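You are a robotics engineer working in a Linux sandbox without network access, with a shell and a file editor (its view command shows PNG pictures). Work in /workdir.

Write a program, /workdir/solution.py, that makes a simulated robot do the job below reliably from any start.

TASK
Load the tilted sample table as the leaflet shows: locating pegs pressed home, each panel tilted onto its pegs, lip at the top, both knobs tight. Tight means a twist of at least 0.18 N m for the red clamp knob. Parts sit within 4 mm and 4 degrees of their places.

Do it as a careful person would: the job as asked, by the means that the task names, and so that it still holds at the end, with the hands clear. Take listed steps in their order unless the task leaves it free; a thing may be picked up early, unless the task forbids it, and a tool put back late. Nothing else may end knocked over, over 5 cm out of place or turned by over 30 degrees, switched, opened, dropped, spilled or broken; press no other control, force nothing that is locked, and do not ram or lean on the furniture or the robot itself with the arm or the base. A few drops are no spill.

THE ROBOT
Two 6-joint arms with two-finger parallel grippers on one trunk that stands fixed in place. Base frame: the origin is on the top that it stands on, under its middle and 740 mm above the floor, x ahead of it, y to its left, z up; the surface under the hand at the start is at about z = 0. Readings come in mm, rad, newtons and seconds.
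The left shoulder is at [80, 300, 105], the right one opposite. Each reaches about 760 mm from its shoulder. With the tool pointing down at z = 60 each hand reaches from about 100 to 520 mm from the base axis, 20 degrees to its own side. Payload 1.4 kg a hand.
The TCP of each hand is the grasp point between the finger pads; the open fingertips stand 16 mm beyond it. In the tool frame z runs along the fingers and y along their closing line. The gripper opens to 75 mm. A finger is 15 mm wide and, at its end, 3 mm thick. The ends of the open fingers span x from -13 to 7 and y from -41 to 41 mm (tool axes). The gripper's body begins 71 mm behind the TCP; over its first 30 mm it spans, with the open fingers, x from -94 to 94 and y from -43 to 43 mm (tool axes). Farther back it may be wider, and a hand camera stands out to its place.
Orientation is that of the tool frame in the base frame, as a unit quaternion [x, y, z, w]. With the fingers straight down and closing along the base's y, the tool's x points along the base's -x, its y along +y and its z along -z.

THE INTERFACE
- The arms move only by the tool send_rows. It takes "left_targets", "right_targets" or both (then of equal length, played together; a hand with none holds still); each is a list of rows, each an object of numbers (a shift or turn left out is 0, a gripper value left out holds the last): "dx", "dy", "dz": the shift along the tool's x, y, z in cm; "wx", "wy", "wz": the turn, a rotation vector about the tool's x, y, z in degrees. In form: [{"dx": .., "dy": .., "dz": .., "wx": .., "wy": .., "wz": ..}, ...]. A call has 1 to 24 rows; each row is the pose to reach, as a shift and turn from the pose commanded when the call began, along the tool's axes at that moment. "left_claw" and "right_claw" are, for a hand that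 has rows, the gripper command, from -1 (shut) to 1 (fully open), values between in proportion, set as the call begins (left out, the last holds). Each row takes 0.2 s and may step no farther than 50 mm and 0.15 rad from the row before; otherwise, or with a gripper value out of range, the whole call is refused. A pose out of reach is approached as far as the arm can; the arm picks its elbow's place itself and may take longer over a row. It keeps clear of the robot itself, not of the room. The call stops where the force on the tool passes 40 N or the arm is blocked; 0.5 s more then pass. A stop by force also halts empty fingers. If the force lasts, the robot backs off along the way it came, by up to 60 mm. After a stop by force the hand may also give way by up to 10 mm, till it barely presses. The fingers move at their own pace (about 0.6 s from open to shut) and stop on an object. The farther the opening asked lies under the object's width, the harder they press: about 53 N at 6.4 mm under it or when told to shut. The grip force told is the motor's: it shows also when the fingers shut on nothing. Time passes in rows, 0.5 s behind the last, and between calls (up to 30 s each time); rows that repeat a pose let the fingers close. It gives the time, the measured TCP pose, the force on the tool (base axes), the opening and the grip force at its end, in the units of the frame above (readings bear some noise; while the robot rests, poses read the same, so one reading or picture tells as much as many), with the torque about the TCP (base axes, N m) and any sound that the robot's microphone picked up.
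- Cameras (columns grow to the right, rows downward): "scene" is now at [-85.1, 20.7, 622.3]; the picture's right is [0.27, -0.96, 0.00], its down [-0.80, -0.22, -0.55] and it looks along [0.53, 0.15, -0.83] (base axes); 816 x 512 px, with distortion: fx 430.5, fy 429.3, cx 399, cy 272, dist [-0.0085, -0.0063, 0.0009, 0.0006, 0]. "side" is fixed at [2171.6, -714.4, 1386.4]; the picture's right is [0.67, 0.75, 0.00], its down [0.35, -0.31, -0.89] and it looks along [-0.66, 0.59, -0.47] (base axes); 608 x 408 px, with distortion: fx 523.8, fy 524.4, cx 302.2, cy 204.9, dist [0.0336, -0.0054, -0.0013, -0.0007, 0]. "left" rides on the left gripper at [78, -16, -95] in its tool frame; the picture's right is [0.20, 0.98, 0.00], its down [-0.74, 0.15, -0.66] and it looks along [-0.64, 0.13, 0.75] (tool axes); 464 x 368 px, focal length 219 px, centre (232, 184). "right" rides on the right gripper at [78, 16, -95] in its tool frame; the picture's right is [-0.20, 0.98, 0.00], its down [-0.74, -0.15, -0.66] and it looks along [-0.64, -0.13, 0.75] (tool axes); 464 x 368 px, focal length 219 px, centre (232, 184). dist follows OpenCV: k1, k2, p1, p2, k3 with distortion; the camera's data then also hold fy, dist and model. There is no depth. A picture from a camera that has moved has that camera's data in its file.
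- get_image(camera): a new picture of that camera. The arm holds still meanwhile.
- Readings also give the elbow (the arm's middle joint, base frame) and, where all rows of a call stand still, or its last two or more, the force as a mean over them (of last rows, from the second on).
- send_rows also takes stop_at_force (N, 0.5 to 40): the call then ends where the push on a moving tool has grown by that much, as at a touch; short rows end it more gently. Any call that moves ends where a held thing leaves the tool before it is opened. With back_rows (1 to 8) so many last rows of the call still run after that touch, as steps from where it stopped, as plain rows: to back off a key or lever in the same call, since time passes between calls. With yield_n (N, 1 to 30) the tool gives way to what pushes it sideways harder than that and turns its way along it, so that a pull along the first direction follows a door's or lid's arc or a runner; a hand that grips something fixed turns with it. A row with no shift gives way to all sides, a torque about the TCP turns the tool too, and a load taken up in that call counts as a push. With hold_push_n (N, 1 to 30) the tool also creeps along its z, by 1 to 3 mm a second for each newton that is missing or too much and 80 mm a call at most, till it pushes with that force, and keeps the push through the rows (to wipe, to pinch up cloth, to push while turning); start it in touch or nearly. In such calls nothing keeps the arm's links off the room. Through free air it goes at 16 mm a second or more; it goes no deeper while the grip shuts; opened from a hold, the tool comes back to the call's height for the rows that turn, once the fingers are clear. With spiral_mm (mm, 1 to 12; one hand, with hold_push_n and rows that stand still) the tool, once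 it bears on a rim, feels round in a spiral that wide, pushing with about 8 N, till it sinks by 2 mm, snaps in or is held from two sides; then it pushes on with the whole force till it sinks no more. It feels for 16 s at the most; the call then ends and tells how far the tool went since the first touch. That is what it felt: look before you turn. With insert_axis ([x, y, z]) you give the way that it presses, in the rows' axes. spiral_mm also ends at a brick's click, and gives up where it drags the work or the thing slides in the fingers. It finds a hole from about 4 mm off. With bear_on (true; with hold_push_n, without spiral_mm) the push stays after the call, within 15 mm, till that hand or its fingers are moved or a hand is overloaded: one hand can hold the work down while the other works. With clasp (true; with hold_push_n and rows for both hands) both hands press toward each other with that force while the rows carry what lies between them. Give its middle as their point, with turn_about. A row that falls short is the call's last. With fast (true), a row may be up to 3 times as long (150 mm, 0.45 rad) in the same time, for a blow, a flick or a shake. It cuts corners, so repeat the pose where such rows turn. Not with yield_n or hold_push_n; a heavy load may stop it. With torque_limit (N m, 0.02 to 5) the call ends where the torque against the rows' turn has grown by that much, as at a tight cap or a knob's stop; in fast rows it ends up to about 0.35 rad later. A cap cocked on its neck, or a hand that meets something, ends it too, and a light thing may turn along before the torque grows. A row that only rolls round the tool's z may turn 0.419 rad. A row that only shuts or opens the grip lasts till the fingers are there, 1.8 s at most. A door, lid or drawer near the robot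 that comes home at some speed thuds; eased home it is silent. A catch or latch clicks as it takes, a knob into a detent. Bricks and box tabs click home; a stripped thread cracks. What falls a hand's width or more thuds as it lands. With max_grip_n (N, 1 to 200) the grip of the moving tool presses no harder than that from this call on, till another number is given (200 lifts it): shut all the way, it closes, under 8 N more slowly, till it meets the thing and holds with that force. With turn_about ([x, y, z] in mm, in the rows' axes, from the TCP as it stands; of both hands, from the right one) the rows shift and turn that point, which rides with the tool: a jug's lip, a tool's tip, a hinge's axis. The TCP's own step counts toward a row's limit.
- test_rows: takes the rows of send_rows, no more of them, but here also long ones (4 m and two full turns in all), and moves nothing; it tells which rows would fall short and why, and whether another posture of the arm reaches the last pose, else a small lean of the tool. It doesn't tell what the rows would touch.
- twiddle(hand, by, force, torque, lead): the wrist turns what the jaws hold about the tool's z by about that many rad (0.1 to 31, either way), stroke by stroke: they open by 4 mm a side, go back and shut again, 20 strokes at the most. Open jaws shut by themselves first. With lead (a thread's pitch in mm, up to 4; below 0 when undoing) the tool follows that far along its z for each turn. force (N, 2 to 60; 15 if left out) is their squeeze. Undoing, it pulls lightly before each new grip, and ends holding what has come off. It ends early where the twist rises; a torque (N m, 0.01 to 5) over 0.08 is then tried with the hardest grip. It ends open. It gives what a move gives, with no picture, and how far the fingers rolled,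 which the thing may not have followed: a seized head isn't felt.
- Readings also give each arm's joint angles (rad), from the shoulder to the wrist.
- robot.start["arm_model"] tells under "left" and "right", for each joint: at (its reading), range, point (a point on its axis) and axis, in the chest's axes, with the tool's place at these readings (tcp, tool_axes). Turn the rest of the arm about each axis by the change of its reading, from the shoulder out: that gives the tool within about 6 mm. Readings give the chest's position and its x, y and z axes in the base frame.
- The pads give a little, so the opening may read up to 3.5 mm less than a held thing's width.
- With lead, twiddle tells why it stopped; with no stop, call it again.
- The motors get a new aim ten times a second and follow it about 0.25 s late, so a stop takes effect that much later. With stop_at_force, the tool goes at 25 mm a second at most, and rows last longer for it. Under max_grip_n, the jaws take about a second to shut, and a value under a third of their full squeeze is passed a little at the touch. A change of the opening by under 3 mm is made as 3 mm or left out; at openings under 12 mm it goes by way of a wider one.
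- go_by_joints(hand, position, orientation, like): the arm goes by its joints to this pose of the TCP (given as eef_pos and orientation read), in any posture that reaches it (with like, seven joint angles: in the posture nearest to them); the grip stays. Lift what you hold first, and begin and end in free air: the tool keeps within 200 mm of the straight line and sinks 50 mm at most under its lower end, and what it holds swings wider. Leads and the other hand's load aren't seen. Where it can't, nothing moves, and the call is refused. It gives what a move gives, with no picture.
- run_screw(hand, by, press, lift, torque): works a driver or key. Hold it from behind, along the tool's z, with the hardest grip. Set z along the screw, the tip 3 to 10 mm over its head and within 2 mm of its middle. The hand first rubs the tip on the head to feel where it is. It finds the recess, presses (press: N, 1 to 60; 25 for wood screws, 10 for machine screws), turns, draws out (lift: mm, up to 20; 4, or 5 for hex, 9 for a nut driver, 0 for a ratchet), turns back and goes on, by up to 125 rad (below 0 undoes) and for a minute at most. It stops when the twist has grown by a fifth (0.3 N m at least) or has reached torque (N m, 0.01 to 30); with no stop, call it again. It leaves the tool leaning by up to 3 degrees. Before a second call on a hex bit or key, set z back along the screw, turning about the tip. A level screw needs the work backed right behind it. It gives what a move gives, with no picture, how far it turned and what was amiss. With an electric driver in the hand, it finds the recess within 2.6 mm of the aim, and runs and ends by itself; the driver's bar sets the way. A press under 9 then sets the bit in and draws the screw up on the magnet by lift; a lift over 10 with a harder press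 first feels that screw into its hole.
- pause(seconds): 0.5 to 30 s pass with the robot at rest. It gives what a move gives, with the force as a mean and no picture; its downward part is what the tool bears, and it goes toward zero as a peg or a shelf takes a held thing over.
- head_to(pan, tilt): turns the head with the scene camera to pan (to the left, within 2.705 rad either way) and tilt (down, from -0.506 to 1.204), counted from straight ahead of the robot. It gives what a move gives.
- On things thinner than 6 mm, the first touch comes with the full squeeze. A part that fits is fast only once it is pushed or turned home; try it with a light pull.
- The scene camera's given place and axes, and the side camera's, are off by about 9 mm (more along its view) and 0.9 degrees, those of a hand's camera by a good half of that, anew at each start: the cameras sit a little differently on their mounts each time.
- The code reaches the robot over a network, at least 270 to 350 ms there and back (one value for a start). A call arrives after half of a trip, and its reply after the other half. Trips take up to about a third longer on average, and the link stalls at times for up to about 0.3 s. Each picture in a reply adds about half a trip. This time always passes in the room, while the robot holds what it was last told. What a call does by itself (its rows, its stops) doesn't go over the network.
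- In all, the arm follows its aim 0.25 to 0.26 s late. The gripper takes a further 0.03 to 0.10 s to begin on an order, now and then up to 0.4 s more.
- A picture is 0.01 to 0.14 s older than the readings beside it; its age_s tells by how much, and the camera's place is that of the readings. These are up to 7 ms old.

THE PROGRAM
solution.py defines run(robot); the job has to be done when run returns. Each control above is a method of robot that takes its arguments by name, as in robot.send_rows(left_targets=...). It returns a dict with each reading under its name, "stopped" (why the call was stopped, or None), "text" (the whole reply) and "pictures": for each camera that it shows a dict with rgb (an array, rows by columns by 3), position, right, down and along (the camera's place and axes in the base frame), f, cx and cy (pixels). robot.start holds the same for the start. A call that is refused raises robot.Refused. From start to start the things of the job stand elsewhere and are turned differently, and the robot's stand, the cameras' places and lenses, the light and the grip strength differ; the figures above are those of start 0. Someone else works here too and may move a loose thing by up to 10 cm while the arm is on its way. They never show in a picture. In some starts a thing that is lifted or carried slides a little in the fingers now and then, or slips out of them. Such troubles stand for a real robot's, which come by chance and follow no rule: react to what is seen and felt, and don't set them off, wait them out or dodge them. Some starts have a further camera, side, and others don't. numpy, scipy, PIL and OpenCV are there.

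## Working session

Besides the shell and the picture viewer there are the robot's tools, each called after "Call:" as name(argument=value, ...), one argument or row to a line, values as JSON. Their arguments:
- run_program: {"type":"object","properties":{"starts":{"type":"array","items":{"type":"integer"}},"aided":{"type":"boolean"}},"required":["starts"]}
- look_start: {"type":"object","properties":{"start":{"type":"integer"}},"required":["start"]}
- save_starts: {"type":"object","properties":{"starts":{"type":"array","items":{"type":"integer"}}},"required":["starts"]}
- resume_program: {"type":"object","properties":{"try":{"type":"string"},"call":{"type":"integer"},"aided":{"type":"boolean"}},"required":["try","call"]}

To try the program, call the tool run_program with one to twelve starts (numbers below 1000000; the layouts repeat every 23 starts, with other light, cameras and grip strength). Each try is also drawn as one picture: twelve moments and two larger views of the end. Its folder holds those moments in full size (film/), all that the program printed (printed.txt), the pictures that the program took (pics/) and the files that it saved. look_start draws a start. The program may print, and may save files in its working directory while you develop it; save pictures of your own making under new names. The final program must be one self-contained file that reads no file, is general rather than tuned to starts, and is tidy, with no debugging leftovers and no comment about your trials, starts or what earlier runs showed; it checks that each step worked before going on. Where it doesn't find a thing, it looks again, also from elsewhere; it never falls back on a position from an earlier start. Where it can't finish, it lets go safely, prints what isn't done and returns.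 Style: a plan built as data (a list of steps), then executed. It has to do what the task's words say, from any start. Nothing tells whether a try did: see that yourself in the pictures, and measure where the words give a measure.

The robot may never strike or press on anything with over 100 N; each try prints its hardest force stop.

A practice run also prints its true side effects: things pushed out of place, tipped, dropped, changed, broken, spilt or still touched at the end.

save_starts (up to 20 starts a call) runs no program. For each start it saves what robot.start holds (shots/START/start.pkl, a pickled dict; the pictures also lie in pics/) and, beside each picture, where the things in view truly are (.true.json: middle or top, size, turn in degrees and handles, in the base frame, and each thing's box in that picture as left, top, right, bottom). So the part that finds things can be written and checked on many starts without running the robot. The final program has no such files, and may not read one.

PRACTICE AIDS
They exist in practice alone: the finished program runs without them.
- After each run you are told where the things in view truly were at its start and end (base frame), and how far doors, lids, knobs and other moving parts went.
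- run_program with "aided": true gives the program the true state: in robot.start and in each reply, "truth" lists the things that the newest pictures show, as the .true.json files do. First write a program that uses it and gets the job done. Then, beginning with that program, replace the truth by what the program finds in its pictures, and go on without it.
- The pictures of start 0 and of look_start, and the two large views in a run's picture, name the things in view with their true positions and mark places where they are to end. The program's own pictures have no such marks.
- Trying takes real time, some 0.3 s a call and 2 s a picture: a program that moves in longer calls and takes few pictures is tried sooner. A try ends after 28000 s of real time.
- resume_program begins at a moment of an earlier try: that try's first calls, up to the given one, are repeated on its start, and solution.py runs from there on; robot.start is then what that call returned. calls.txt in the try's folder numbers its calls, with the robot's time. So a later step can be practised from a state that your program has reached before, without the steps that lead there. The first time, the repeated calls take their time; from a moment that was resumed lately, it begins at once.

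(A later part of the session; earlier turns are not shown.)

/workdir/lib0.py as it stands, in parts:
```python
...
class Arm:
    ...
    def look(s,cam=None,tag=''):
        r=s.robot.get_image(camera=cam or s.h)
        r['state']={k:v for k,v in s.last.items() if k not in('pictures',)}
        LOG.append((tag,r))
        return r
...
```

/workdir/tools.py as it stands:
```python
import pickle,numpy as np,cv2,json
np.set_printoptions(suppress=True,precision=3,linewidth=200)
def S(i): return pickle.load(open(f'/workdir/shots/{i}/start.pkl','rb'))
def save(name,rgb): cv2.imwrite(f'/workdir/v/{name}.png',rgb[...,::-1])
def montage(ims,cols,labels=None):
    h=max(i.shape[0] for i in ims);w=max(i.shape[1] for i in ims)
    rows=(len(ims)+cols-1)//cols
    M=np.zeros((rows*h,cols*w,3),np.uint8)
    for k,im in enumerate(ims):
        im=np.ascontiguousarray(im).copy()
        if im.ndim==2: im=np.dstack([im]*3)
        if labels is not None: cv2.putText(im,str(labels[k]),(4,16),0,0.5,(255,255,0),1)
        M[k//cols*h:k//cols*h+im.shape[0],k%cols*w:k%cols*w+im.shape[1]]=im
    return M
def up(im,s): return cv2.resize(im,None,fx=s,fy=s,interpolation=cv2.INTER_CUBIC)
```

```bash
cd /workdir; python3 - <<'E'
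from tools import *
from lib0 import *
L=pickle.load(open('runs/009_start3/log.pkl','rb'))
np.set_printoptions(precision=0,formatter={'float':lambda x:'%5.0f'%x})
pq=None
for i,(h,q0,q1,q,m,t,F,st,hold) in enumerate(L):
    if h=='left' and (i<32 or i>46) or h=='right' and i%67<10: print(h[0],hold,'step',(q1-q0)*1e3,'cmd-q',(q1-q)*1e3,'moved',(q-pq)*1e3 if pq is not None else '',st or '')
    pq=q
E
```

```text
l 0 step [ -133  -817   212  -285    47    20] cmd-q [   -5    -8    10   -12     3     6] moved  
l 0 step [   55   -92  -184  -242   251   495] cmd-q [   18    -2    -5   -11    26    11] moved [   32   -98  -169  -243   228   491] 
l 0 step [    0     0     0     0     0     0] cmd-q [   18    -2    -5   -11    26    11] moved [    0     0     0     0     0     0] 
l 2 step [  -12   184   201   459     2 -1092] cmd-q [    2     4     6     8    -0    -7] moved [    3   178   190   440    28 -1074] 
l 0 step [  100  -278    74  -380    38   646] cmd-q [    5    -2     9   -12    12     5] moved [   98  -272    71  -360    26   634] 
l 2 step [ -223   156  -281   -26  -154   127] cmd-q [   -5     4   -11    -8   -12     7] moved [ -213   150  -260   -29  -130   125] 
l 0 step [    0     0     0     0     0     0] cmd-q [   -5     4   -11    -8   -12     7] moved [    0     0     0     0     0     0] 
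l 0 step [  126   -16   388   428    12     4] cmd-q [    4    -0     9     8     4    11] moved [  117   -12   367   412    -4     0] 
l 2 step [   29     2  -345  -130  -128  -408] cmd-q [   -2     2    -8   -10    -7    -8] moved [   35     0  -327  -112  -117  -389] 
l 0 step [  -81   200   320  -182    37    14] cmd-q [   -3     5     9    -7     7     4] moved [  -80   197   302  -185    23     2] 
l 0 step [    0     0     0     0     0     0] cmd-q [   -3     5     9    -7     7     4] moved [    0     0     0     0     0     0] 
l 2 step [   43  -221  -217   266  -275   362] cmd-q [    7    -2    -8     7    -7     7] moved [   33  -213  -200   253  -262   358] 
l 0 step [ -204   198   158  -325   519  -678] cmd-q [   -5     3     9   -14     9    -3] moved [ -192   192   141  -305   503  -667] 
l 2 step [  101  -273  -135   278  -517    -8] cmd-q [    7    -4    -8    11    -2     3] moved [   89  -265  -117   254  -505   -14] 
l 0 step [    0     0     0     0     0     0] cmd-q [    7    -4    -8    11    -2     3] moved [    0     0     0     0     0     0] 
l 0 step [   27    19  -144  -108    54   744] cmd-q [   -5     8   -11   -12    -2     5] moved [   40     7  -141   -85    54   742] 
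l 2 step [  -82   297   110  -237   264   306] cmd-q [  -10     9    -0    -6    -1     4] moved [  -77   296    99  -244   264   307] 
l 0 step [  -11   -16   -25    24   -12   -19] cmd-q [   -5    -3   -13     3    -6    -1] moved [  -16    -3   -12    15    -7   -14] 
l 0 step [  -10   -18   -18    23    -3    18] cmd-q [   -7    -3   -14    12    -7     6] moved [   -8   -19   -17    14    -2    11] 
l 0 step [   22    25    24     4    24   -22] cmd-q [    0     5    10     7     6    -2] moved [   14    17     0     9    12   -14] 
l 0 step [  -20    23    -7   -13   -11   -23] cmd-q [   -6     7     2    -4    -6    -7] moved [  -14    21     1    -2     0   -18] 
l 0 step [    1   -18     0    19   -13    23] cmd-q [   -8    -4     3     6   -15     4] moved [    3    -7     0     9    -3    12] 
l 0 step [   -9   -11   -24    14     6    -6] cmd-q [   -8    -3   -15    10    -5    -1] moved [   -9   -12    -7    10    -4    -1] 
l 0 step [   -7    15   -14   -20   -14    -7] cmd-q [   -5     9   -13    -6    -7    -4] moved [  -10     3   -15    -5   -12    -4] 
l 0 step [  -24    -9   -14    15    21     4] cmd-q [   -5    -0   -11     7     3    -3] moved [  -24     0   -16     2    11     2] 
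l 0 step [   21   -10   -21     0     9    -2] cmd-q [    6    -1   -14     5     4    -1] moved [   10   -10   -18     2     8    -4] 
l 0 step [  -24     3    22    -1    10    11] cmd-q [   -2     3     6     6     8     6] moved [  -16     0     2    -2     6     4] 
l 0 step [   -8    -7   -22    22    13     9] cmd-q [   -5    -0   -16    14     7     6] moved [   -5    -4     0    14    14     9] 
l 0 step [   22    20    17   -24   -23   -19] cmd-q [   -1     7     3    -1    -3    -2] moved [   18    13    -2    -9   -13   -11] 
l 0 step [   17    18     4   -10    23   -14] cmd-q [    4     5     5    -9     8    -9] moved [   12    20     2    -2    11    -7] 
l 0 step [   13     2    25   -14     0    19] cmd-q [    0     7     5    -8    -2     5] moved [   17     0    25   -15    10     5] 
l 0 step [    5    17     5    14    15   -24] cmd-q [    1     3     4     3     1    -7] moved [    4    21     5     3    13   -12] 
l 0 step [    3     3     3     3     3     3] cmd-q [    2    -1     3    -3     1     8] moved [   12    -1     0     2     5     3] 
l 0 step [    3     3     3     3     3     3] cmd-q [    6     2     6     0     5     9] moved [   -1     0     0     0    -1     2] 
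l 0 step [    3     3     3     3     3     3] cmd-q [    4     2     4     1     5     3] moved [    5     3     5     2     3     9] 
l 0 step [    3     3     3     3     3     3] cmd-q [    5     0     7     4     8     8] moved [    2     5     0     0     0    -2] 
l 0 step [    3     3     3     3     3     3] cmd-q [    1     3     8     7     2     4] moved [    7     0     2     0     9     7] 
l 0 step [    3     3     3     3     3     3] cmd-q [    4     4     9     7     5     7] moved [    0     2     2     3     0     0] 
l 0 step [    3     3     3     3     3     3] cmd-q [    0     2     9     6     0     1] moved [    7     5     3     4     8     9] 
l 0 step [    3     3     3     3     3     3] cmd-q [    2     5     7     9     3     6] moved [    1     0     5     0     0    -2] 
l 0 step [    3     3     3     3     3     3] cmd-q [   -2     4     8     7    -1     2] moved [    7     4     2     5     7     7] 
l 0 step [    3     3     3     3     3     3] cmd-q [   -1     5     8     8     0     3] moved [    2     2     3     2     2     2] 
l 0 step [   -3    -3    -3    -3    -3    -3] cmd-q [   -2    -1     5     5    -1     2] moved [   -2     3     0     0    -2    -2] 
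l 0 step [   -3    -3    -3    -3    -3    -3] cmd-q [   -3    -4     3     0    -4    -1] moved [   -2     0    -1     2     0     0] 
l 0 step [   -3    -3    -3    -3    -3    -3] cmd-q [   -5    -7    -0    -1    -7    -4] moved [   -1     0     0    -2     0     0] 
l 0 step [   -3    -3    -3    -3    -3    -3] cmd-q [   -1    -8    -3    -4    -2    -2] moved [   -7    -2     0     0    -8    -5] 
l 0 step [   -3    -3    -3    -3    -3    -3] cmd-q [   -4    -3    -7    -3    -6    -5] moved [    0    -8     1    -4     1     0] 
l 0 step [   -3    -3    -3    -3    -3    -3] cmd-q [    2    -6    -9    -6     1    -1] moved [   -9     0    -1     0   -10    -7] 
l 0 step [   -3    -3    -3    -3    -3    -3] cmd-q [   -1    -7    -8    -9    -4    -4] moved [    0    -2    -4     0     2     0] 
l 0 step [   -3    -3    -3    -3    -3    -3] cmd-q [   -2    -8    -8   -11    -7    -2] moved [   -2    -2    -3    -1     0    -5] 
l 0 step [   -3    -3    -3    -3    -3    -3] cmd-q [   -2    -2    -9    -8    -6    -3] moved [   -3    -9    -2    -6    -4    -2] 
l 0 step [   -3    -3    -3    -3    -3    -3] cmd-q [   -3    -5    -9   -11    -4    -2] moved [   -2     0    -3     0    -5    -4] 
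r 0 step [ -132 -1194   659  -365    45    19] cmd-q [    7    -1     5    -1     7     6] moved [   75  -249   146    82   -70  -478] 
r 0 step [   87    58    45  -213  -203    89] cmd-q [    6     6    10   -16    -6    10] moved [   87    52    39  -199  -190    86] 
r 0 step [    0     0     0     0     0     0] cmd-q [    6     6     7   -15    -6    10] moved [    0     0     3    -1     0     0] 
r 2 step [ -129   138   125    39   275   146] cmd-q [   -1     1    12     6    11    10] moved [ -122   143   120    19   258   146] 
r 0 step [ -103  -272   -83   375  -199  -549] cmd-q [   -3     1   -17    14    -8    -9] moved [ -101  -272   -54   366  -179  -530] 
r 2 step [  274   109   -96  -322  -215  -265] cmd-q [   -8     4    -9    -8   -11    -7] moved [  279   106  -104  -300  -213  -267] 
r 0 step [    0     0     0     0     0     0] cmd-q [  -10     4    -9    -8   -11    -7] moved [    2     0     0     0     0     0] 
r 0 step [  -97  -158   200   -74   304   452] cmd-q [   -5    -2     6    -6     7     9] moved [ -101  -151   185   -77   286   436] 
r 2 step [ -139   223  -133   309  -295   -50] cmd-q [    1    -0   -10     6    -3    -6] moved [ -145   221  -117   297  -285   -35] 
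r 0 step [  115  -129  -241  -266   690  -228] cmd-q [    6    -4    -3   -15     7    -8] moved [  110  -125  -248  -244   679  -227] 
```

```bash
cd /workdir; python3 - <<'E'
from tools import *
im=S(7)['pictures']['right']['rgb']
s=4
im=up((255*(im[130:330,50:440]/255.)**.6).astype('u1'),s)
for x in range(50,440,10):
    for y in range(130,330,10): cv2.circle(im,(int((x-50+.5)*s),int((y-130+.5)*s)),1,(255,0,0) if x%50==0 or y%50==0 else (255,255,0),-1)
    if x%50==0: cv2.putText(im,str(x),((x-50)*s,12),0,.45,(255,255,0))
for y in range(150,330,50): cv2.putText(im,str(y),(0,(y-130)*s),0,.45,(255,255,0))
save('m',im)
E
```

```text
(no output)
```

View /workdir/v/m.png

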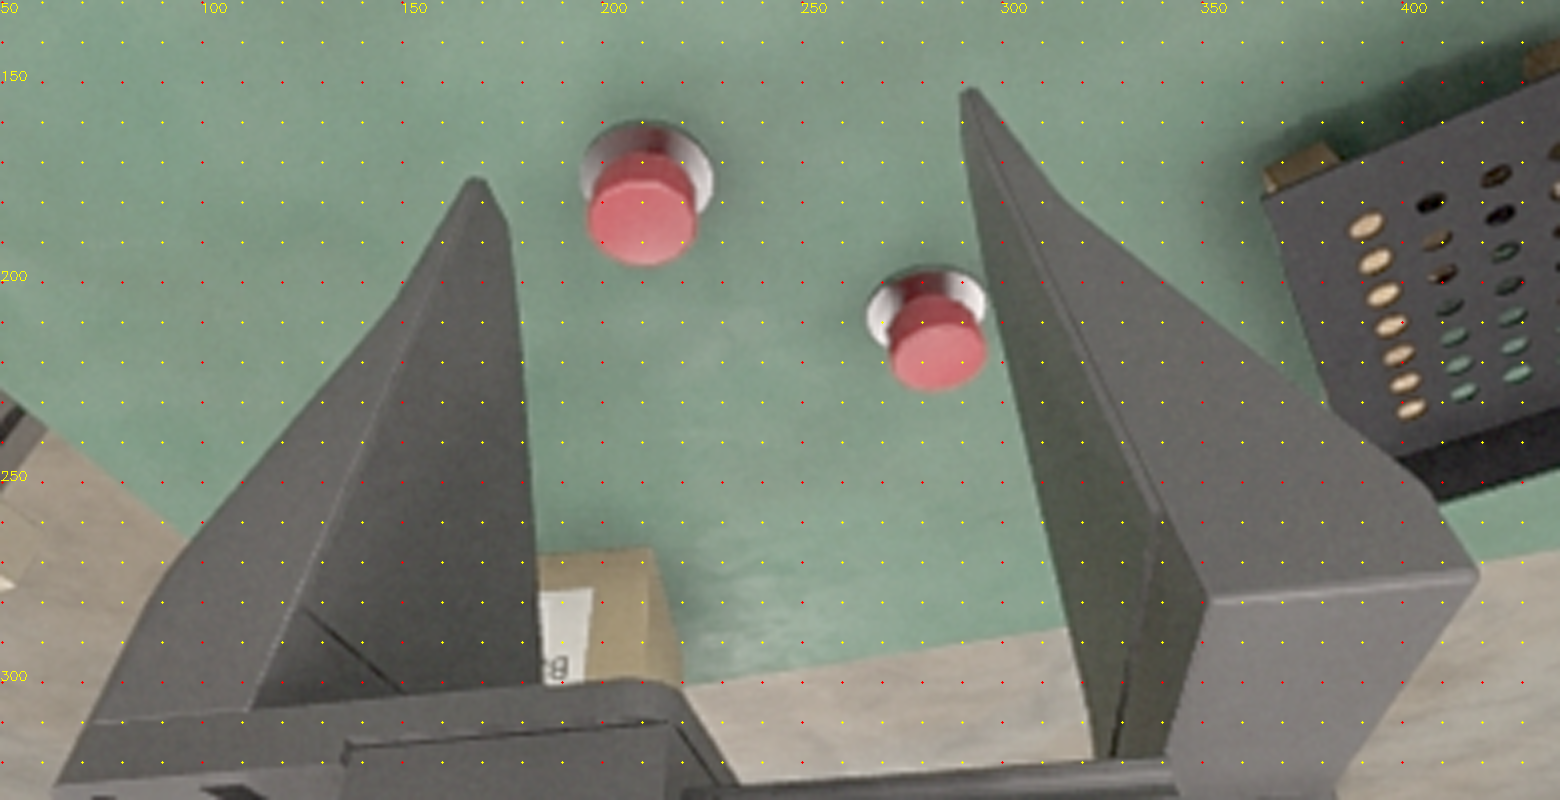

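Call:
save_starts(
  starts=[26,27,28,29,30,31,32,33,34,35,36,37,38,39,40,41,42,43,44,45],
)

```text
shots/26: start.pkl, pics/000_scene.true.json, pics/000_right.true.json, pics/000_left.true.json, pics/000_side.true.json
shots/27: start.pkl, pics/000_scene.true.json, pics/000_right.true.json, pics/000_left.true.json, pics/000_side.true.json
shots/28: start.pkl, pics/000_scene.true.json, pics/000_right.true.json, pics/000_left.true.json, pics/000_side.true.json
shots/29: start.pkl, pics/000_scene.true.json, pics/000_right.true.json, pics/000_left.true.json, pics/000_side.true.json
shots/30: start.pkl, pics/000_scene.true.json, pics/000_right.true.json, pics/000_left.true.json, pics/000_side.true.json
shots/31: start.pkl, pics/000_scene.true.json, pics/000_right.true.json, pics/000_left.true.json, pics/000_side.true.json
shots/32: start.pkl, pics/000_scene.true.json, pics/000_right.true.json, pics/000_left.true.json, pics/000_side.true.json
shots/33: start.pkl, pics/000_scene.true.json, pics/000_right.true.json, pics/000_left.true.json, pics/000_side.true.json
shots/34: start.pkl, pics/000_scene.true.json, pics/000_right.true.json, pics/000_left.true.json, pics/000_side.true.json
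shots/35: start.pkl, pics/000_scene.true.json, pics/000_right.true.json, pics/000_left.true.json, pics/000_side.true.json
shots/36: start.pkl, pics/000_scene.true.json, pics/000_right.true.json, pics/000_left.true.json, pics/000_side.true.json
shots/37: start.pkl, pics/000_scene.true.json, pics/000_right.true.json, pics/000_left.true.json, pics/000_side.true.json
shots/38: start.pkl, pics/000_scene.true.json, pics/000_right.true.json, pics/000_left.true.json, pics/000_side.true.json
shots/39: start.pkl, pics/000_scene.true.json, pics/000_right.true.json, pics/000_left.true.json, pics/000_side.true.json
shots/40: start.pkl, pics/000_scene.true.json, pics/000_right.true.json, pics/000_left.true.json, pics/000_side.true.json
shots/41: start.pkl, pics/000_scene.true.json, pics/000_right.true.json, pics/000_left.true.json, pics/000_side.true.json
shots/42: start.pkl, pics/000_scene.true.json, pics/000_right.true.json, pics/000_left.true.json, pics/000_side.true.json
shots/43: start.pkl, pics/000_scene.true.json, pics/000_right.true.json, pics/000_left.true.json, pics/000_side.true.json
shots/44: start.pkl, pics/000_scene.true.json, pics/000_right.true.json, pics/000_left.true.json, pics/000_side.true.json
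shots/45: start.pkl, pics/000_scene.true.json, pics/000_right.true.json, pics/000_left.true.json, pics/000_side.true.json
```

```bash
cd /workdir && ls && wc -l *.py && cat lib0.py && cat tools.py
```

```text
fit12.pkl
fit12b.pkl
g.py
lib0.py
pics
runs
shots
solution.py
start0
tools.py
truth_all.txt
v
vis0.py
   28 g.py
   72 lib0.py
  100 solution.py
   15 tools.py
  113 vis0.py
  328 total
import numpy as np, cv2, pickle
from scipy.spatial.transform import Rotation as Rot
np.set_printoptions(suppress=True,precision=2,linewidth=200)
def Rx(a): c,s=np.cos(a),np.sin(a); return np.array([[1,0,0],[0,c,-s],[0,s,c]])
def Ry(a): c,s=np.cos(a),np.sin(a); return np.array([[c,0,s],[0,1,0],[-s,0,c]])
def Rz(a): c,s=np.cos(a),np.sin(a); return np.array([[c,-s,0],[s,c,0],[0,0,1]])
D=np.radians
def ori(yaw=0,pitch=0,roll=0): return Rz(D(yaw))@Ry(D(180-pitch))@Rz(D(roll))
SG={'left':-1,'right':1}
BASE={'left':np.array([60.,300,0]),'right':np.array([60.,-300,0])}
LO=np.array([-2.583,-1.535,0.035,-1.535,0.035,-2.059]);HI=np.array([3.019,2.059,3.054,1.535,3.106,2.059])
TIP=np.array([44,0,166.3])
def fk(h,q):
    s=SG[h];A=Rz(s*q[0])
    w=np.array([20,0,105.])+Ry(q[1])@[0,0,264]+Ry(q[1]+q[2])@[-60,0,245]+Ry(q[1]+q[2]+q[3])@[0,0,74]
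    R=A@Ry(q[1]+q[2]+q[3])@Rx(s*(q[4]-np.pi/2))@Rz(s*q[5])
    return BASE[h]+A@w+R@TIP,R
def ik(h,p,R,margin=0.03):
    s=SG[h];W=np.array(p,float)-R@TIP-BASE[h];a=np.arctan2(W[1],W[0]);M=Rz(-a)@R
    P=np.arctan2(M[0,2],M[2,2])%(2*np.pi);a5=-np.arcsin(M[1,2]);a6=np.arctan2(M[1,0],M[1,1])
    r=np.hypot(*W[:2])-20-74*np.sin(P);z=W[2]-105-74*np.cos(P);L=np.hypot(60,245);o=np.arctan2(60,245)
    c=(r*r+z*z-264**2-L*L)/(2*264*L)
    if abs(c)>1: return None
    e=np.arccos(c);q2=np.arctan2(r,z)-np.arctan2(L*np.sin(e),264+L*np.cos(e));q3=e+o
    q=np.array([s*a,q2,q3,P-q2-q3,np.pi/2+s*a5,s*a6])
    return q if np.all(q>LO+margin) and np.all(q<HI-margin) else None
CAMP={'left':np.array([78.,-16,-95]),'right':np.array([78.,16,-95])}
LOG=[]
class Arm:
    def __init__(s,robot,h):
        s.robot=robot;s.h=h;s.last=robot.start
    def meas(s):
        r=s.last
        return np.array(r[s.h+'_eef_pos'],float),Rot.from_quat(r[s.h+'_orientation']).as_matrix()
    def q(s): return np.delete(s.last[s.h+'_joint angles'],2)
    def play(s,path,claw=None,say=True,**kw):
        p0,R0=s.meas()
        while path:
            part,path=path[:24],path[24:]
            rows=[dict(zip(('dx','dy','dz','wx','wy','wz'),map(float,np.r_[R0.T@(p-p0)/10,np.degrees(Rot.from_matrix(R0.T@R).as_rotvec())]))) for p,R in part]
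            a={s.h+'_targets':rows}
            if claw is not None: a[s.h+'_claw']=claw
            s.last=r=s.robot.send_rows(**a,**kw)
            p0,R0=part[-1]
            if r['stopped']: break
        s.goal=(p0,R0)
        if say: s.say()
        return r
    def line(s,p,R=None,step=40,astep=0.13,hold=0,**kw):
        p0,R0=s.meas();p=np.array(p,float)
        if R is None: R=R0
        w=Rot.from_matrix(R0.T@R).as_rotvec()
        n=max(1,int(np.ceil(max(np.linalg.norm(p-p0)/step,np.linalg.norm(w)/astep))))
        return s.play([(p0+(p-p0)*k/n,R0@Rot.from_rotvec(w*k/n).as_matrix()) for k in list(range(1,n+1))+[n]*hold],**kw)
    def go(s,p,R,hold=0,**kw):
        q1=ik(s.h,p,R)
        if q1 is None: print('NO IK',s.h,p,R[:,2]); return None
        q0=s.q();n=1
        while True:
            P=[fk(s.h,q0+(q1-q0)*k/n) for k in range(n+1)]
            if all(np.linalg.norm(a[0]-b[0])<42 and Rot.from_matrix(a[1].T@b[1]).magnitude()<0.135 for a,b in zip(P,P[1:])): break
            n+=1
        return s.play(P[1:]+[P[-1]]*hold,**kw)
    def say(s,tag=''):
        r=s.last;mp,mR=s.meas();p,R=s.goal
        print(tag,s.h[0],r['time'],'goal',p.round(0),'err',(mp-p).round(1),np.degrees(Rot.from_matrix(mR@R.T).as_rotvec()).round(1),'F',r[s.h+'_ft_force'],'w',r[s.h+'_gripper_width'],r['stopped'],[v for k,v in r.items() if 'reach' in k])
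    def look(s,cam=None,tag=''):
        r=s.robot.get_image(camera=cam or s.h)
        r['state']={k:v for k,v in s.last.items() if k not in('pictures',)}
        LOG.append((tag,r))
        return r
def dump(): pickle.dump(LOG,open('log.pkl','wb'))
import pickle,numpy as np,cv2,json
np.set_printoptions(suppress=True,precision=3,linewidth=200)
def S(i): return pickle.load(open(f'/workdir/shots/{i}/start.pkl','rb'))
def save(name,rgb): cv2.imwrite(f'/workdir/v/{name}.png',rgb[...,::-1])
def montage(ims,cols,labels=None):
    h=max(i.shape[0] for i in ims);w=max(i.shape[1] for i in ims)
    rows=(len(ims)+cols-1)//cols
    M=np.zeros((rows*h,cols*w,3),np.uint8)
    for k,im in enumerate(ims):
        im=np.ascontiguousarray(im).copy()
        if im.ndim==2: im=np.dstack([im]*3)
        if labels is not None: cv2.putText(im,str(labels[k]),(4,16),0,0.5,(255,255,0),1)
        M[k//cols*h:k//cols*h+im.shape[0],k%cols*w:k%cols*w+im.shape[1]]=im
    return M
def up(im,s): return cv2.resize(im,None,fx=s,fy=s,interpolation=cv2.INTER_CUBIC)
```

```bash
cd /workdir && cat vis0.py && cat solution.py
```

```text
from lib0 import *
from scipy.optimize import least_squares
from scipy import ndimage as ndi
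F=219.1;C0=np.array([232.,184.])
def T(R=np.eye(3),p=(0,0,0)):
    M=np.eye(4);M[:3,:3]=R;M[:3,3]=p;return M
def ap(M,P): return np.asarray(P,float)@M[:3,:3].T+M[:3,3]
def ex(x): return T(Rot.from_rotvec(x[3:]).as_matrix(),x[:3])
def lg(M): return np.r_[M[:3,3],Rot.from_matrix(M[:3,:3]).as_rotvec()]
inv=np.linalg.inv
def camT(c):
    R=np.c_[c['right'],c['down'],c['along']];u,_,v=np.linalg.svd(R);return T(u@v,c['position'])
def proj(P): return P[...,:2]/np.maximum(P[...,2:],1)*F+C0
def samp(im,uv): return cv2.remap(im,uv[...,0].astype('f4'),uv[...,1].astype('f4'),cv2.INTER_LINEAR,borderMode=cv2.BORDER_REPLICATE)
def tableT(x,y,z,yaw,tilt=47):
    return T(Rz(yaw)@Rz(-np.pi/2)@Rx(D(tilt)),(x,y,z))
# parts of the picture that the open gripper may cover
FM={'right':np.array([(40,368),(45,310),(100,225),(150,150),(190,150),(205,275),(300,285),(272,125),(315,120),(464,240),(464,368)])}
FM['left']=FM['right']*[-1,1]+[464,0]
def free(h):
    m=np.ones((368,464),'u1');cv2.fillPoly(m,[FM[h].astype('i4')],0);return m
def search(im,uv,n,r,sign):
    s=np.arange(-r-1.5,r+1.6,.5)
    pr=samp(im,uv[:,None]+n[:,None]*s[:,None])
    g=(pr[:,4:]+pr[:,3:-1]-pr[:,1:-3]-pr[:,:-4])/3;s=s[2:-2]
    lum=g.mean(-1)
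    e=np.where(sign[:,None]==0,np.sqrt((g**2).mean(-1)+2*((g-lum[...,None])**2).mean(-1)),lum*sign[:,None])
    k=np.argmax((np.sqrt(np.maximum(e,0))*np.exp(-.5*(s/r)**2))[:,1:-1]*((e[:,1:-1]>=e[:,2:])&(e[:,1:-1]>=e[:,:-2])),1)+1;i=np.arange(len(k))
    a,b,c=e[i,k-1],e[i,k],e[i,k+1]
    d=s[k]+.5*np.clip(.5*(a-c)/np.minimum(a-2*b+c,-1e-3),-.5,.5)
    return d,np.where((b>=a)&(b>=c),b,0)
G0=dict(h1=31,h2=92.5,h3=154,hr=4,r1=61.7,r2=185,rw=5.5,rt=2.5,rh=6,a0=16,a1=58,b0=117,b1=155,w=192,lo=-18,hi=173)
def table_edges(g,eye):
    """points, tangents (outside lies to the right seen from the camera), polarity, kind"""
    P=[];Tn=[];S=[];K=[]
    def seg(a,b,n,s,k):
        t=(np.arange(n)+.5)[:,None]/n;t=.08+.84*t
        P.append(a+(b-a)*t);Tn.append(np.tile((b-a)/np.linalg.norm(b-a),(n,1)));S.extend([s]*n);K.extend([k]*n)
    t=np.arange(12)*np.pi/6;c=np.c_[np.cos(t),np.sin(t),0*t]
    for u in ('h1','h2','h3'):
        for s in (1,-1):
            P.append([s*g[u],0,0]+g['hr']*c);Tn.append(np.c_[-c[:,1],c[:,0],0*t]);S.extend([1]*12);K.extend([0]*12)
    Q=np.array([[-g['w'],g['lo'],0],[g['w'],g['lo'],0],[g['w'],g['hi'],0],[-g['w'],g['hi'],0]],float)
    for i,n in enumerate((40,16,30,16)): seg(Q[i],Q[(i+1)%4],n,0,1)
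    for u in (-g['r2'],-g['r1'],g['r1'],g['r2']):
        for a,b in ((g['a0'],g['a1']),(g['b0'],g['b1'])):
            B=np.array([[u-g['rw'],a,0],[u+g['rw'],a,0],[u+g['rw'],b,0],[u-g['rw'],b,0]],float)
            H=np.array([[u-g['rt'],a,g['rh']],[u+g['rt'],a,g['rh']],[u+g['rt'],b,g['rh']],[u-g['rt'],b,g['rh']]],float)
            for i,n in enumerate((2,6,2,6)):
                j=(i+1)%4
                vis=np.cross(B[j]-B[i],H[i]-B[i])@(eye-B[i])>0
                E=B if vis and n==6 else H
                seg(E[i],E[j],n,-1,2)
    return np.vstack(P),np.vstack(Tn),np.array(S),np.array(K)
def match(im,mask,M,P,Tn,S,r):
    X=ap(M,P);uv=proj(X);t=proj(X+Tn@M[:3,:3].T*.1)-uv;t/=np.linalg.norm(t,axis=1)[:,None]+1e-9
    n=np.c_[-t[:,1],t[:,0]]
    ok=(X[:,2]>20)&(uv>3).all(1)&(uv<[460,364]).all(1)
    ok[ok]=mask[uv[ok,1].astype(int),uv[ok,0].astype(int)]>0
    d,e=search(im,uv,n,r,S)
    ok&=e>4
    return ok,uv+n*d[:,None],n,np.clip(e/15,0,1)
def track(im,mask,M,g,rs=(8,6,4,3,2,2)):
    for r in rs:
        P,Tn,S,K=table_edges(g,inv(M)[:3,3])
        ok,uv,n,w=match(im,mask,M,P,Tn,S,r)
        f=lambda x:np.r_[(((proj(ap(M@ex(x),P[ok]))-uv[ok])*n[ok]).sum(1))*w[ok],x[:3]/30,x[3:]/.1]
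        s=least_squares(f,np.zeros(6),loss='cauchy',f_scale=r/5,x_scale=[1,1,1,.005,.005,.005]);M=M@ex(s.x)
    return M,ok,uv,n,w,s.fun[:-6]
def coarse(im,mask,M,g):
    s=1.5;u=np.arange(-360,360,s);v=np.arange(-90,250,s);U,V=np.meshgrid(u,v)
    uv=proj(ap(M,np.dstack([U,V,0*U+1])));R=np.log(samp(im.mean(-1),uv)+12)
    ok=cv2.remap(mask,uv[...,0].astype('f4'),uv[...,1].astype('f4'),0)>0
    def disc(r): k=np.arange(-8,9)*s;return (np.hypot(*np.meshgrid(k,k))<=r).astype('u1')
    B=cv2.GaussianBlur(R,(0,0),1)
    cl=cv2.morphologyEx(B,cv2.MORPH_CLOSE,np.ones((1,11)));c2=cv2.morphologyEx(B,cv2.MORPH_CLOSE,np.ones((11,1)))
    hole=np.clip((np.minimum(cl,c2)-B)/.5,0,1)*ok
    bar=np.clip(cv2.blur(cv2.morphologyEx(B,cv2.MORPH_TOPHAT,np.ones((1,15))),(3,17))/.3,0,1)*ok
    hole=cv2.GaussianBlur(cv2.dilate(hole,disc(4)),(0,0),1.5);bar=cv2.GaussianBlur(cv2.dilate(bar,disc(3)),(0,0),1.5)
    pts=[(hole,k*g[h],0) for h in('h1','h2','h3') for k in(1,-1)]+[(bar,k*g[h],y) for h in('r1','r2') for k in(1,-1) for y in (37,136)]
    best=(-1,)
    nu,nv=int(240/s),int(120/s)
    for a in D(np.arange(-8,8.1,1)):
      for su in (.92,.96,1,1.04,1.08):
        for sv in (.88,.94,1,1.06,1.12):
            A=Rz(a)[:2,:2]@np.diag([su,sv]);sc=0
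            for m,x,y in pts:
                x,y=A@[x,y];i=int(round((x+360-120)/s));j=int(round((y+90-60)/s));j=max(j,0)
                sc=sc+m[j:j+nv,i:i+nu]
            k=np.unravel_index(sc.argmax(),sc.shape)
            if sc[k]>best[0]: best=(sc[k],A,np.array([k[1]*s-120,k[0]*s-60]))
    P=np.array([(x,y,0) for m,x,y in pts]);Q=np.c_[P[:,:2]@best[1].T+best[2],P[:,2]]
    uv=proj(ap(M,Q));vis=(uv>0).all(1)&(uv<[464,368]).all(1)
    s=least_squares(lambda x:np.r_[(proj(ap(M@ex(x),P))-uv)[vis].ravel(),x[:3]/50,x[3:]/.05],np.zeros(6),x_scale=[1,1,1,.005,.005,.005])
    return M@ex(s.x),best[0]
def draw(rgb,M,P,s=2,col=(255,0,0),extra=None):
    im=cv2.resize(rgb,None,fx=s,fy=s,interpolation=cv2.INTER_CUBIC)
    X=ap(M,P)
    for p in (proj(X[X[:,2]>10])+.5)*s-.5:
        if 0<=p[0]<im.shape[1]-1 and 0<=p[1]<im.shape[0]-1: cv2.circle(im,(int(round(p[0])),int(round(p[1]))),1,col,-1)
    return im
MOUNT={'left':np.array([[0.2025,-0.7382,-0.6434],[0.9792,0.1529,0.1330],[0,-0.6570,0.7539]]),'right':np.array([[-0.2025,-0.7382,-0.6434],[0.9792,-0.1529,-0.1330],[0,-0.6570,0.7539]])}
for h in MOUNT:
    u,_,v=np.linalg.svd(MOUNT[h]);MOUNT[h]=u@v
def chain(h,q):
    s=SG[h];A=Rz(s*q[0]);y=A[:,1]
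    p2=BASE[h]+A@[20,0,105.];p3=p2+A@Ry(q[1])@[0,0,264];p4=p3+A@Ry(q[1]+q[2])@[-60,0,245]
    R4=A@Ry(q[1]+q[2]+q[3]);p5=p4+R4@[0,0,74];R=R4@Rx(s*(q[4]-np.pi/2))@Rz(s*q[5])
    return np.array([BASE[h],p2,p3,p4,p5,p5]),np.array([[0,0,s],y,y,y,s*R4[:,0],s*R[:,2]]),T(R,p5+R@TIP),R4
def gravity(h,q):
    P,A,M,R4=chain(h,q)
    ms=[(1,1.47,(P[1]+P[2])/2),(2,.98,(P[2]+P[3])/2),(3,.47,P[3]+R4@[-50,0,60]),(4,.4,P[4]),(5,.8,ap(M,[-40,0,-85]))]
    return np.array([sum(m*9.81e-3*np.cross(c-P[j],[0,0,-1])@A[j] for k,m,c in ms if k>=j) for j in range(6)])
import numpy as np, cv2, pickle
from scipy.spatial.transform import Rotation as Rot
np.set_printoptions(suppress=True,precision=2,linewidth=200)
def Rx(a): c,s=np.cos(a),np.sin(a); return np.array([[1,0,0],[0,c,-s],[0,s,c]])
def Ry(a): c,s=np.cos(a),np.sin(a); return np.array([[c,0,s],[0,1,0],[-s,0,c]])
def Rz(a): c,s=np.cos(a),np.sin(a); return np.array([[c,-s,0],[s,c,0],[0,0,1]])
D=np.radians
def ori(yaw=0,pitch=0,roll=0): return Rz(D(yaw))@Ry(D(180-pitch))@Rz(D(roll))
SG={'left':-1,'right':1}
BASE={'left':np.array([60.,300,0]),'right':np.array([60.,-300,0])}
LO=np.array([-2.583,-1.535,0.035,-1.535,0.035,-2.059]);HI=np.array([3.019,2.059,3.054,1.535,3.106,2.059])
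TIP=np.array([44,0,166.3])
def fk(h,q):
    s=SG[h];A=Rz(s*q[0])
    w=np.array([20,0,105.])+Ry(q[1])@[0,0,264]+Ry(q[1]+q[2])@[-60,0,245]+Ry(q[1]+q[2]+q[3])@[0,0,74]
    R=A@Ry(q[1]+q[2]+q[3])@Rx(s*(q[4]-np.pi/2))@Rz(s*q[5])
    return BASE[h]+A@w+R@TIP,R
def ik(h,p,R,margin=0.03):
    s=SG[h];W=np.array(p,float)-R@TIP-BASE[h];a=np.arctan2(W[1],W[0]);M=Rz(-a)@R
    P=np.arctan2(M[0,2],M[2,2])%(2*np.pi);a5=-np.arcsin(M[1,2]);a6=np.arctan2(M[1,0],M[1,1])
    r=np.hypot(*W[:2])-20-74*np.sin(P);z=W[2]-105-74*np.cos(P);L=np.hypot(60,245);o=np.arctan2(60,245)
    c=(r*r+z*z-264**2-L*L)/(2*264*L)
    if abs(c)>1: return None
    e=np.arccos(c);q2=np.arctan2(r,z)-np.arctan2(L*np.sin(e),264+L*np.cos(e));q3=e+o
    q=np.array([s*a,q2,q3,P-q2-q3,np.pi/2+s*a5,s*a6])
    return q if np.all(q>LO+margin) and np.all(q<HI-margin) else None
CAMP={'left':np.array([78.,-16,-95]),'right':np.array([78.,16,-95])}
LOG=[]
class Arm:
    def __init__(s,robot,h):
        s.robot=robot;s.h=h;s.last=robot.start
    def meas(s):
        r=s.last
        return np.array(r[s.h+'_eef_pos'],float),Rot.from_quat(r[s.h+'_orientation']).as_matrix()
    def q(s): return np.delete(s.last[s.h+'_joint angles'],2)
    def play(s,path,claw=None,say=True,**kw):
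        p0,R0=s.meas()
        while path:
            part,path=path[:24],path[24:]
            rows=[dict(zip(('dx','dy','dz','wx','wy','wz'),map(float,np.r_[R0.T@(p-p0)/10,np.degrees(Rot.from_matrix(R0.T@R).as_rotvec())]))) for p,R in part]
            a={s.h+'_targets':rows}
            if claw is not None: a[s.h+'_claw']=claw
            s.last=r=s.robot.send_rows(**a,**kw)
            p0,R0=part[-1]
            if r['stopped']: break
        s.goal=(p0,R0)
        if say: s.say()
        return r
    def line(s,p,R=None,step=40,astep=0.13,hold=0,**kw):
        p0,R0=s.meas();p=np.array(p,float)
        if R is None: R=R0
        w=Rot.from_matrix(R0.T@R).as_rotvec()
        n=max(1,int(np.ceil(max(np.linalg.norm(p-p0)/step,np.linalg.norm(w)/astep))))
        return s.play([(p0+(p-p0)*k/n,R0@Rot.from_rotvec(w*k/n).as_matrix()) for k in list(range(1,n+1))+[n]*hold],**kw)
    def go(s,p,R,hold=0,**kw):
        q1=ik(s.h,p,R)
        if q1 is None: print('NO IK',s.h,p,R[:,2]); return None
        q0=s.q();n=1
        while True:
            P=[fk(s.h,q0+(q1-q0)*k/n) for k in range(n+1)]
            if all(np.linalg.norm(a[0]-b[0])<42 and Rot.from_matrix(a[1].T@b[1]).magnitude()<0.135 for a,b in zip(P,P[1:])): break
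            n+=1
        return s.play(P[1:]+[P[-1]]*hold,**kw)
    def say(s,tag=''):
        r=s.last;mp,mR=s.meas();p,R=s.goal
        print(tag,s.h[0],r['time'],'goal',p.round(0),'err',(mp-p).round(1),np.degrees(Rot.from_matrix(mR@R.T).as_rotvec()).round(1),'F',r[s.h+'_ft_force'],'w',r[s.h+'_gripper_width'],r['stopped'],[v for k,v in r.items() if 'reach' in k])
    def look(s,cam=None,tag=''):
        r=s.robot.get_image(camera=cam or s.h)
        r['state']={k:v for k,v in s.last.items() if k not in('pictures',)}
        LOG.append((tag,r))
        return r
def dump(): pickle.dump(LOG,open('log.pkl','wb'))
def run(robot):
    rng=np.random.default_rng(0);log=[]
    for h in ('left','right'):
        A=Arm(robot,h);sg=-SG[h]
        p0,R0=A.meas();qc=ik(h,p0,R0,-1)
        def to(q1,n=None,hold=0):
            nonlocal qc
            p0,R0=fk(h,qc)
            if n is None:
              n=1
              while True:
                P=[fk(h,qc+(q1-qc)*k/n) for k in range(n+1)]
                if all(np.linalg.norm(a[0]-b[0])<42 and Rot.from_matrix(a[1].T@b[1]).magnitude()<0.135 for a,b in zip(P,P[1:])): break
                n+=1
            P=[fk(h,qc+(q1-qc)*k/n) for k in list(range(1,n+1))+[n]*hold]
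            rows=[dict(zip(('dx','dy','dz','wx','wy','wz'),map(float,np.r_[R0.T@(p-p0)/10,np.degrees(Rot.from_matrix(R0.T@R).as_rotvec())]))) for p,R in P]
            r=robot.send_rows(**{h+'_targets':rows});A.last=r
            log.append((h,qc,q1,A.q(),A.meas(),r['time'],r[h+'_ft_force'],r['stopped'],hold));qc=q1
        home=ik(h,[260,330*sg,260],ori(10*sg,50))
        to(home)
        for k in range(12):
            to(home+rng.uniform(-1,1,6)*[.2,.2,.2,.25,.4,.6],hold=k%2*2)
            if k%3==0: to(qc,1)
        for k in range(30):
            to(qc+rng.choice([-1,1],6)*rng.uniform(0,.025,6),1)
        for d in (1,-1):
          for k in range(10): to(qc+d*0.003,1)
    pickle.dump(log,open('log.pkl','wb'))
```

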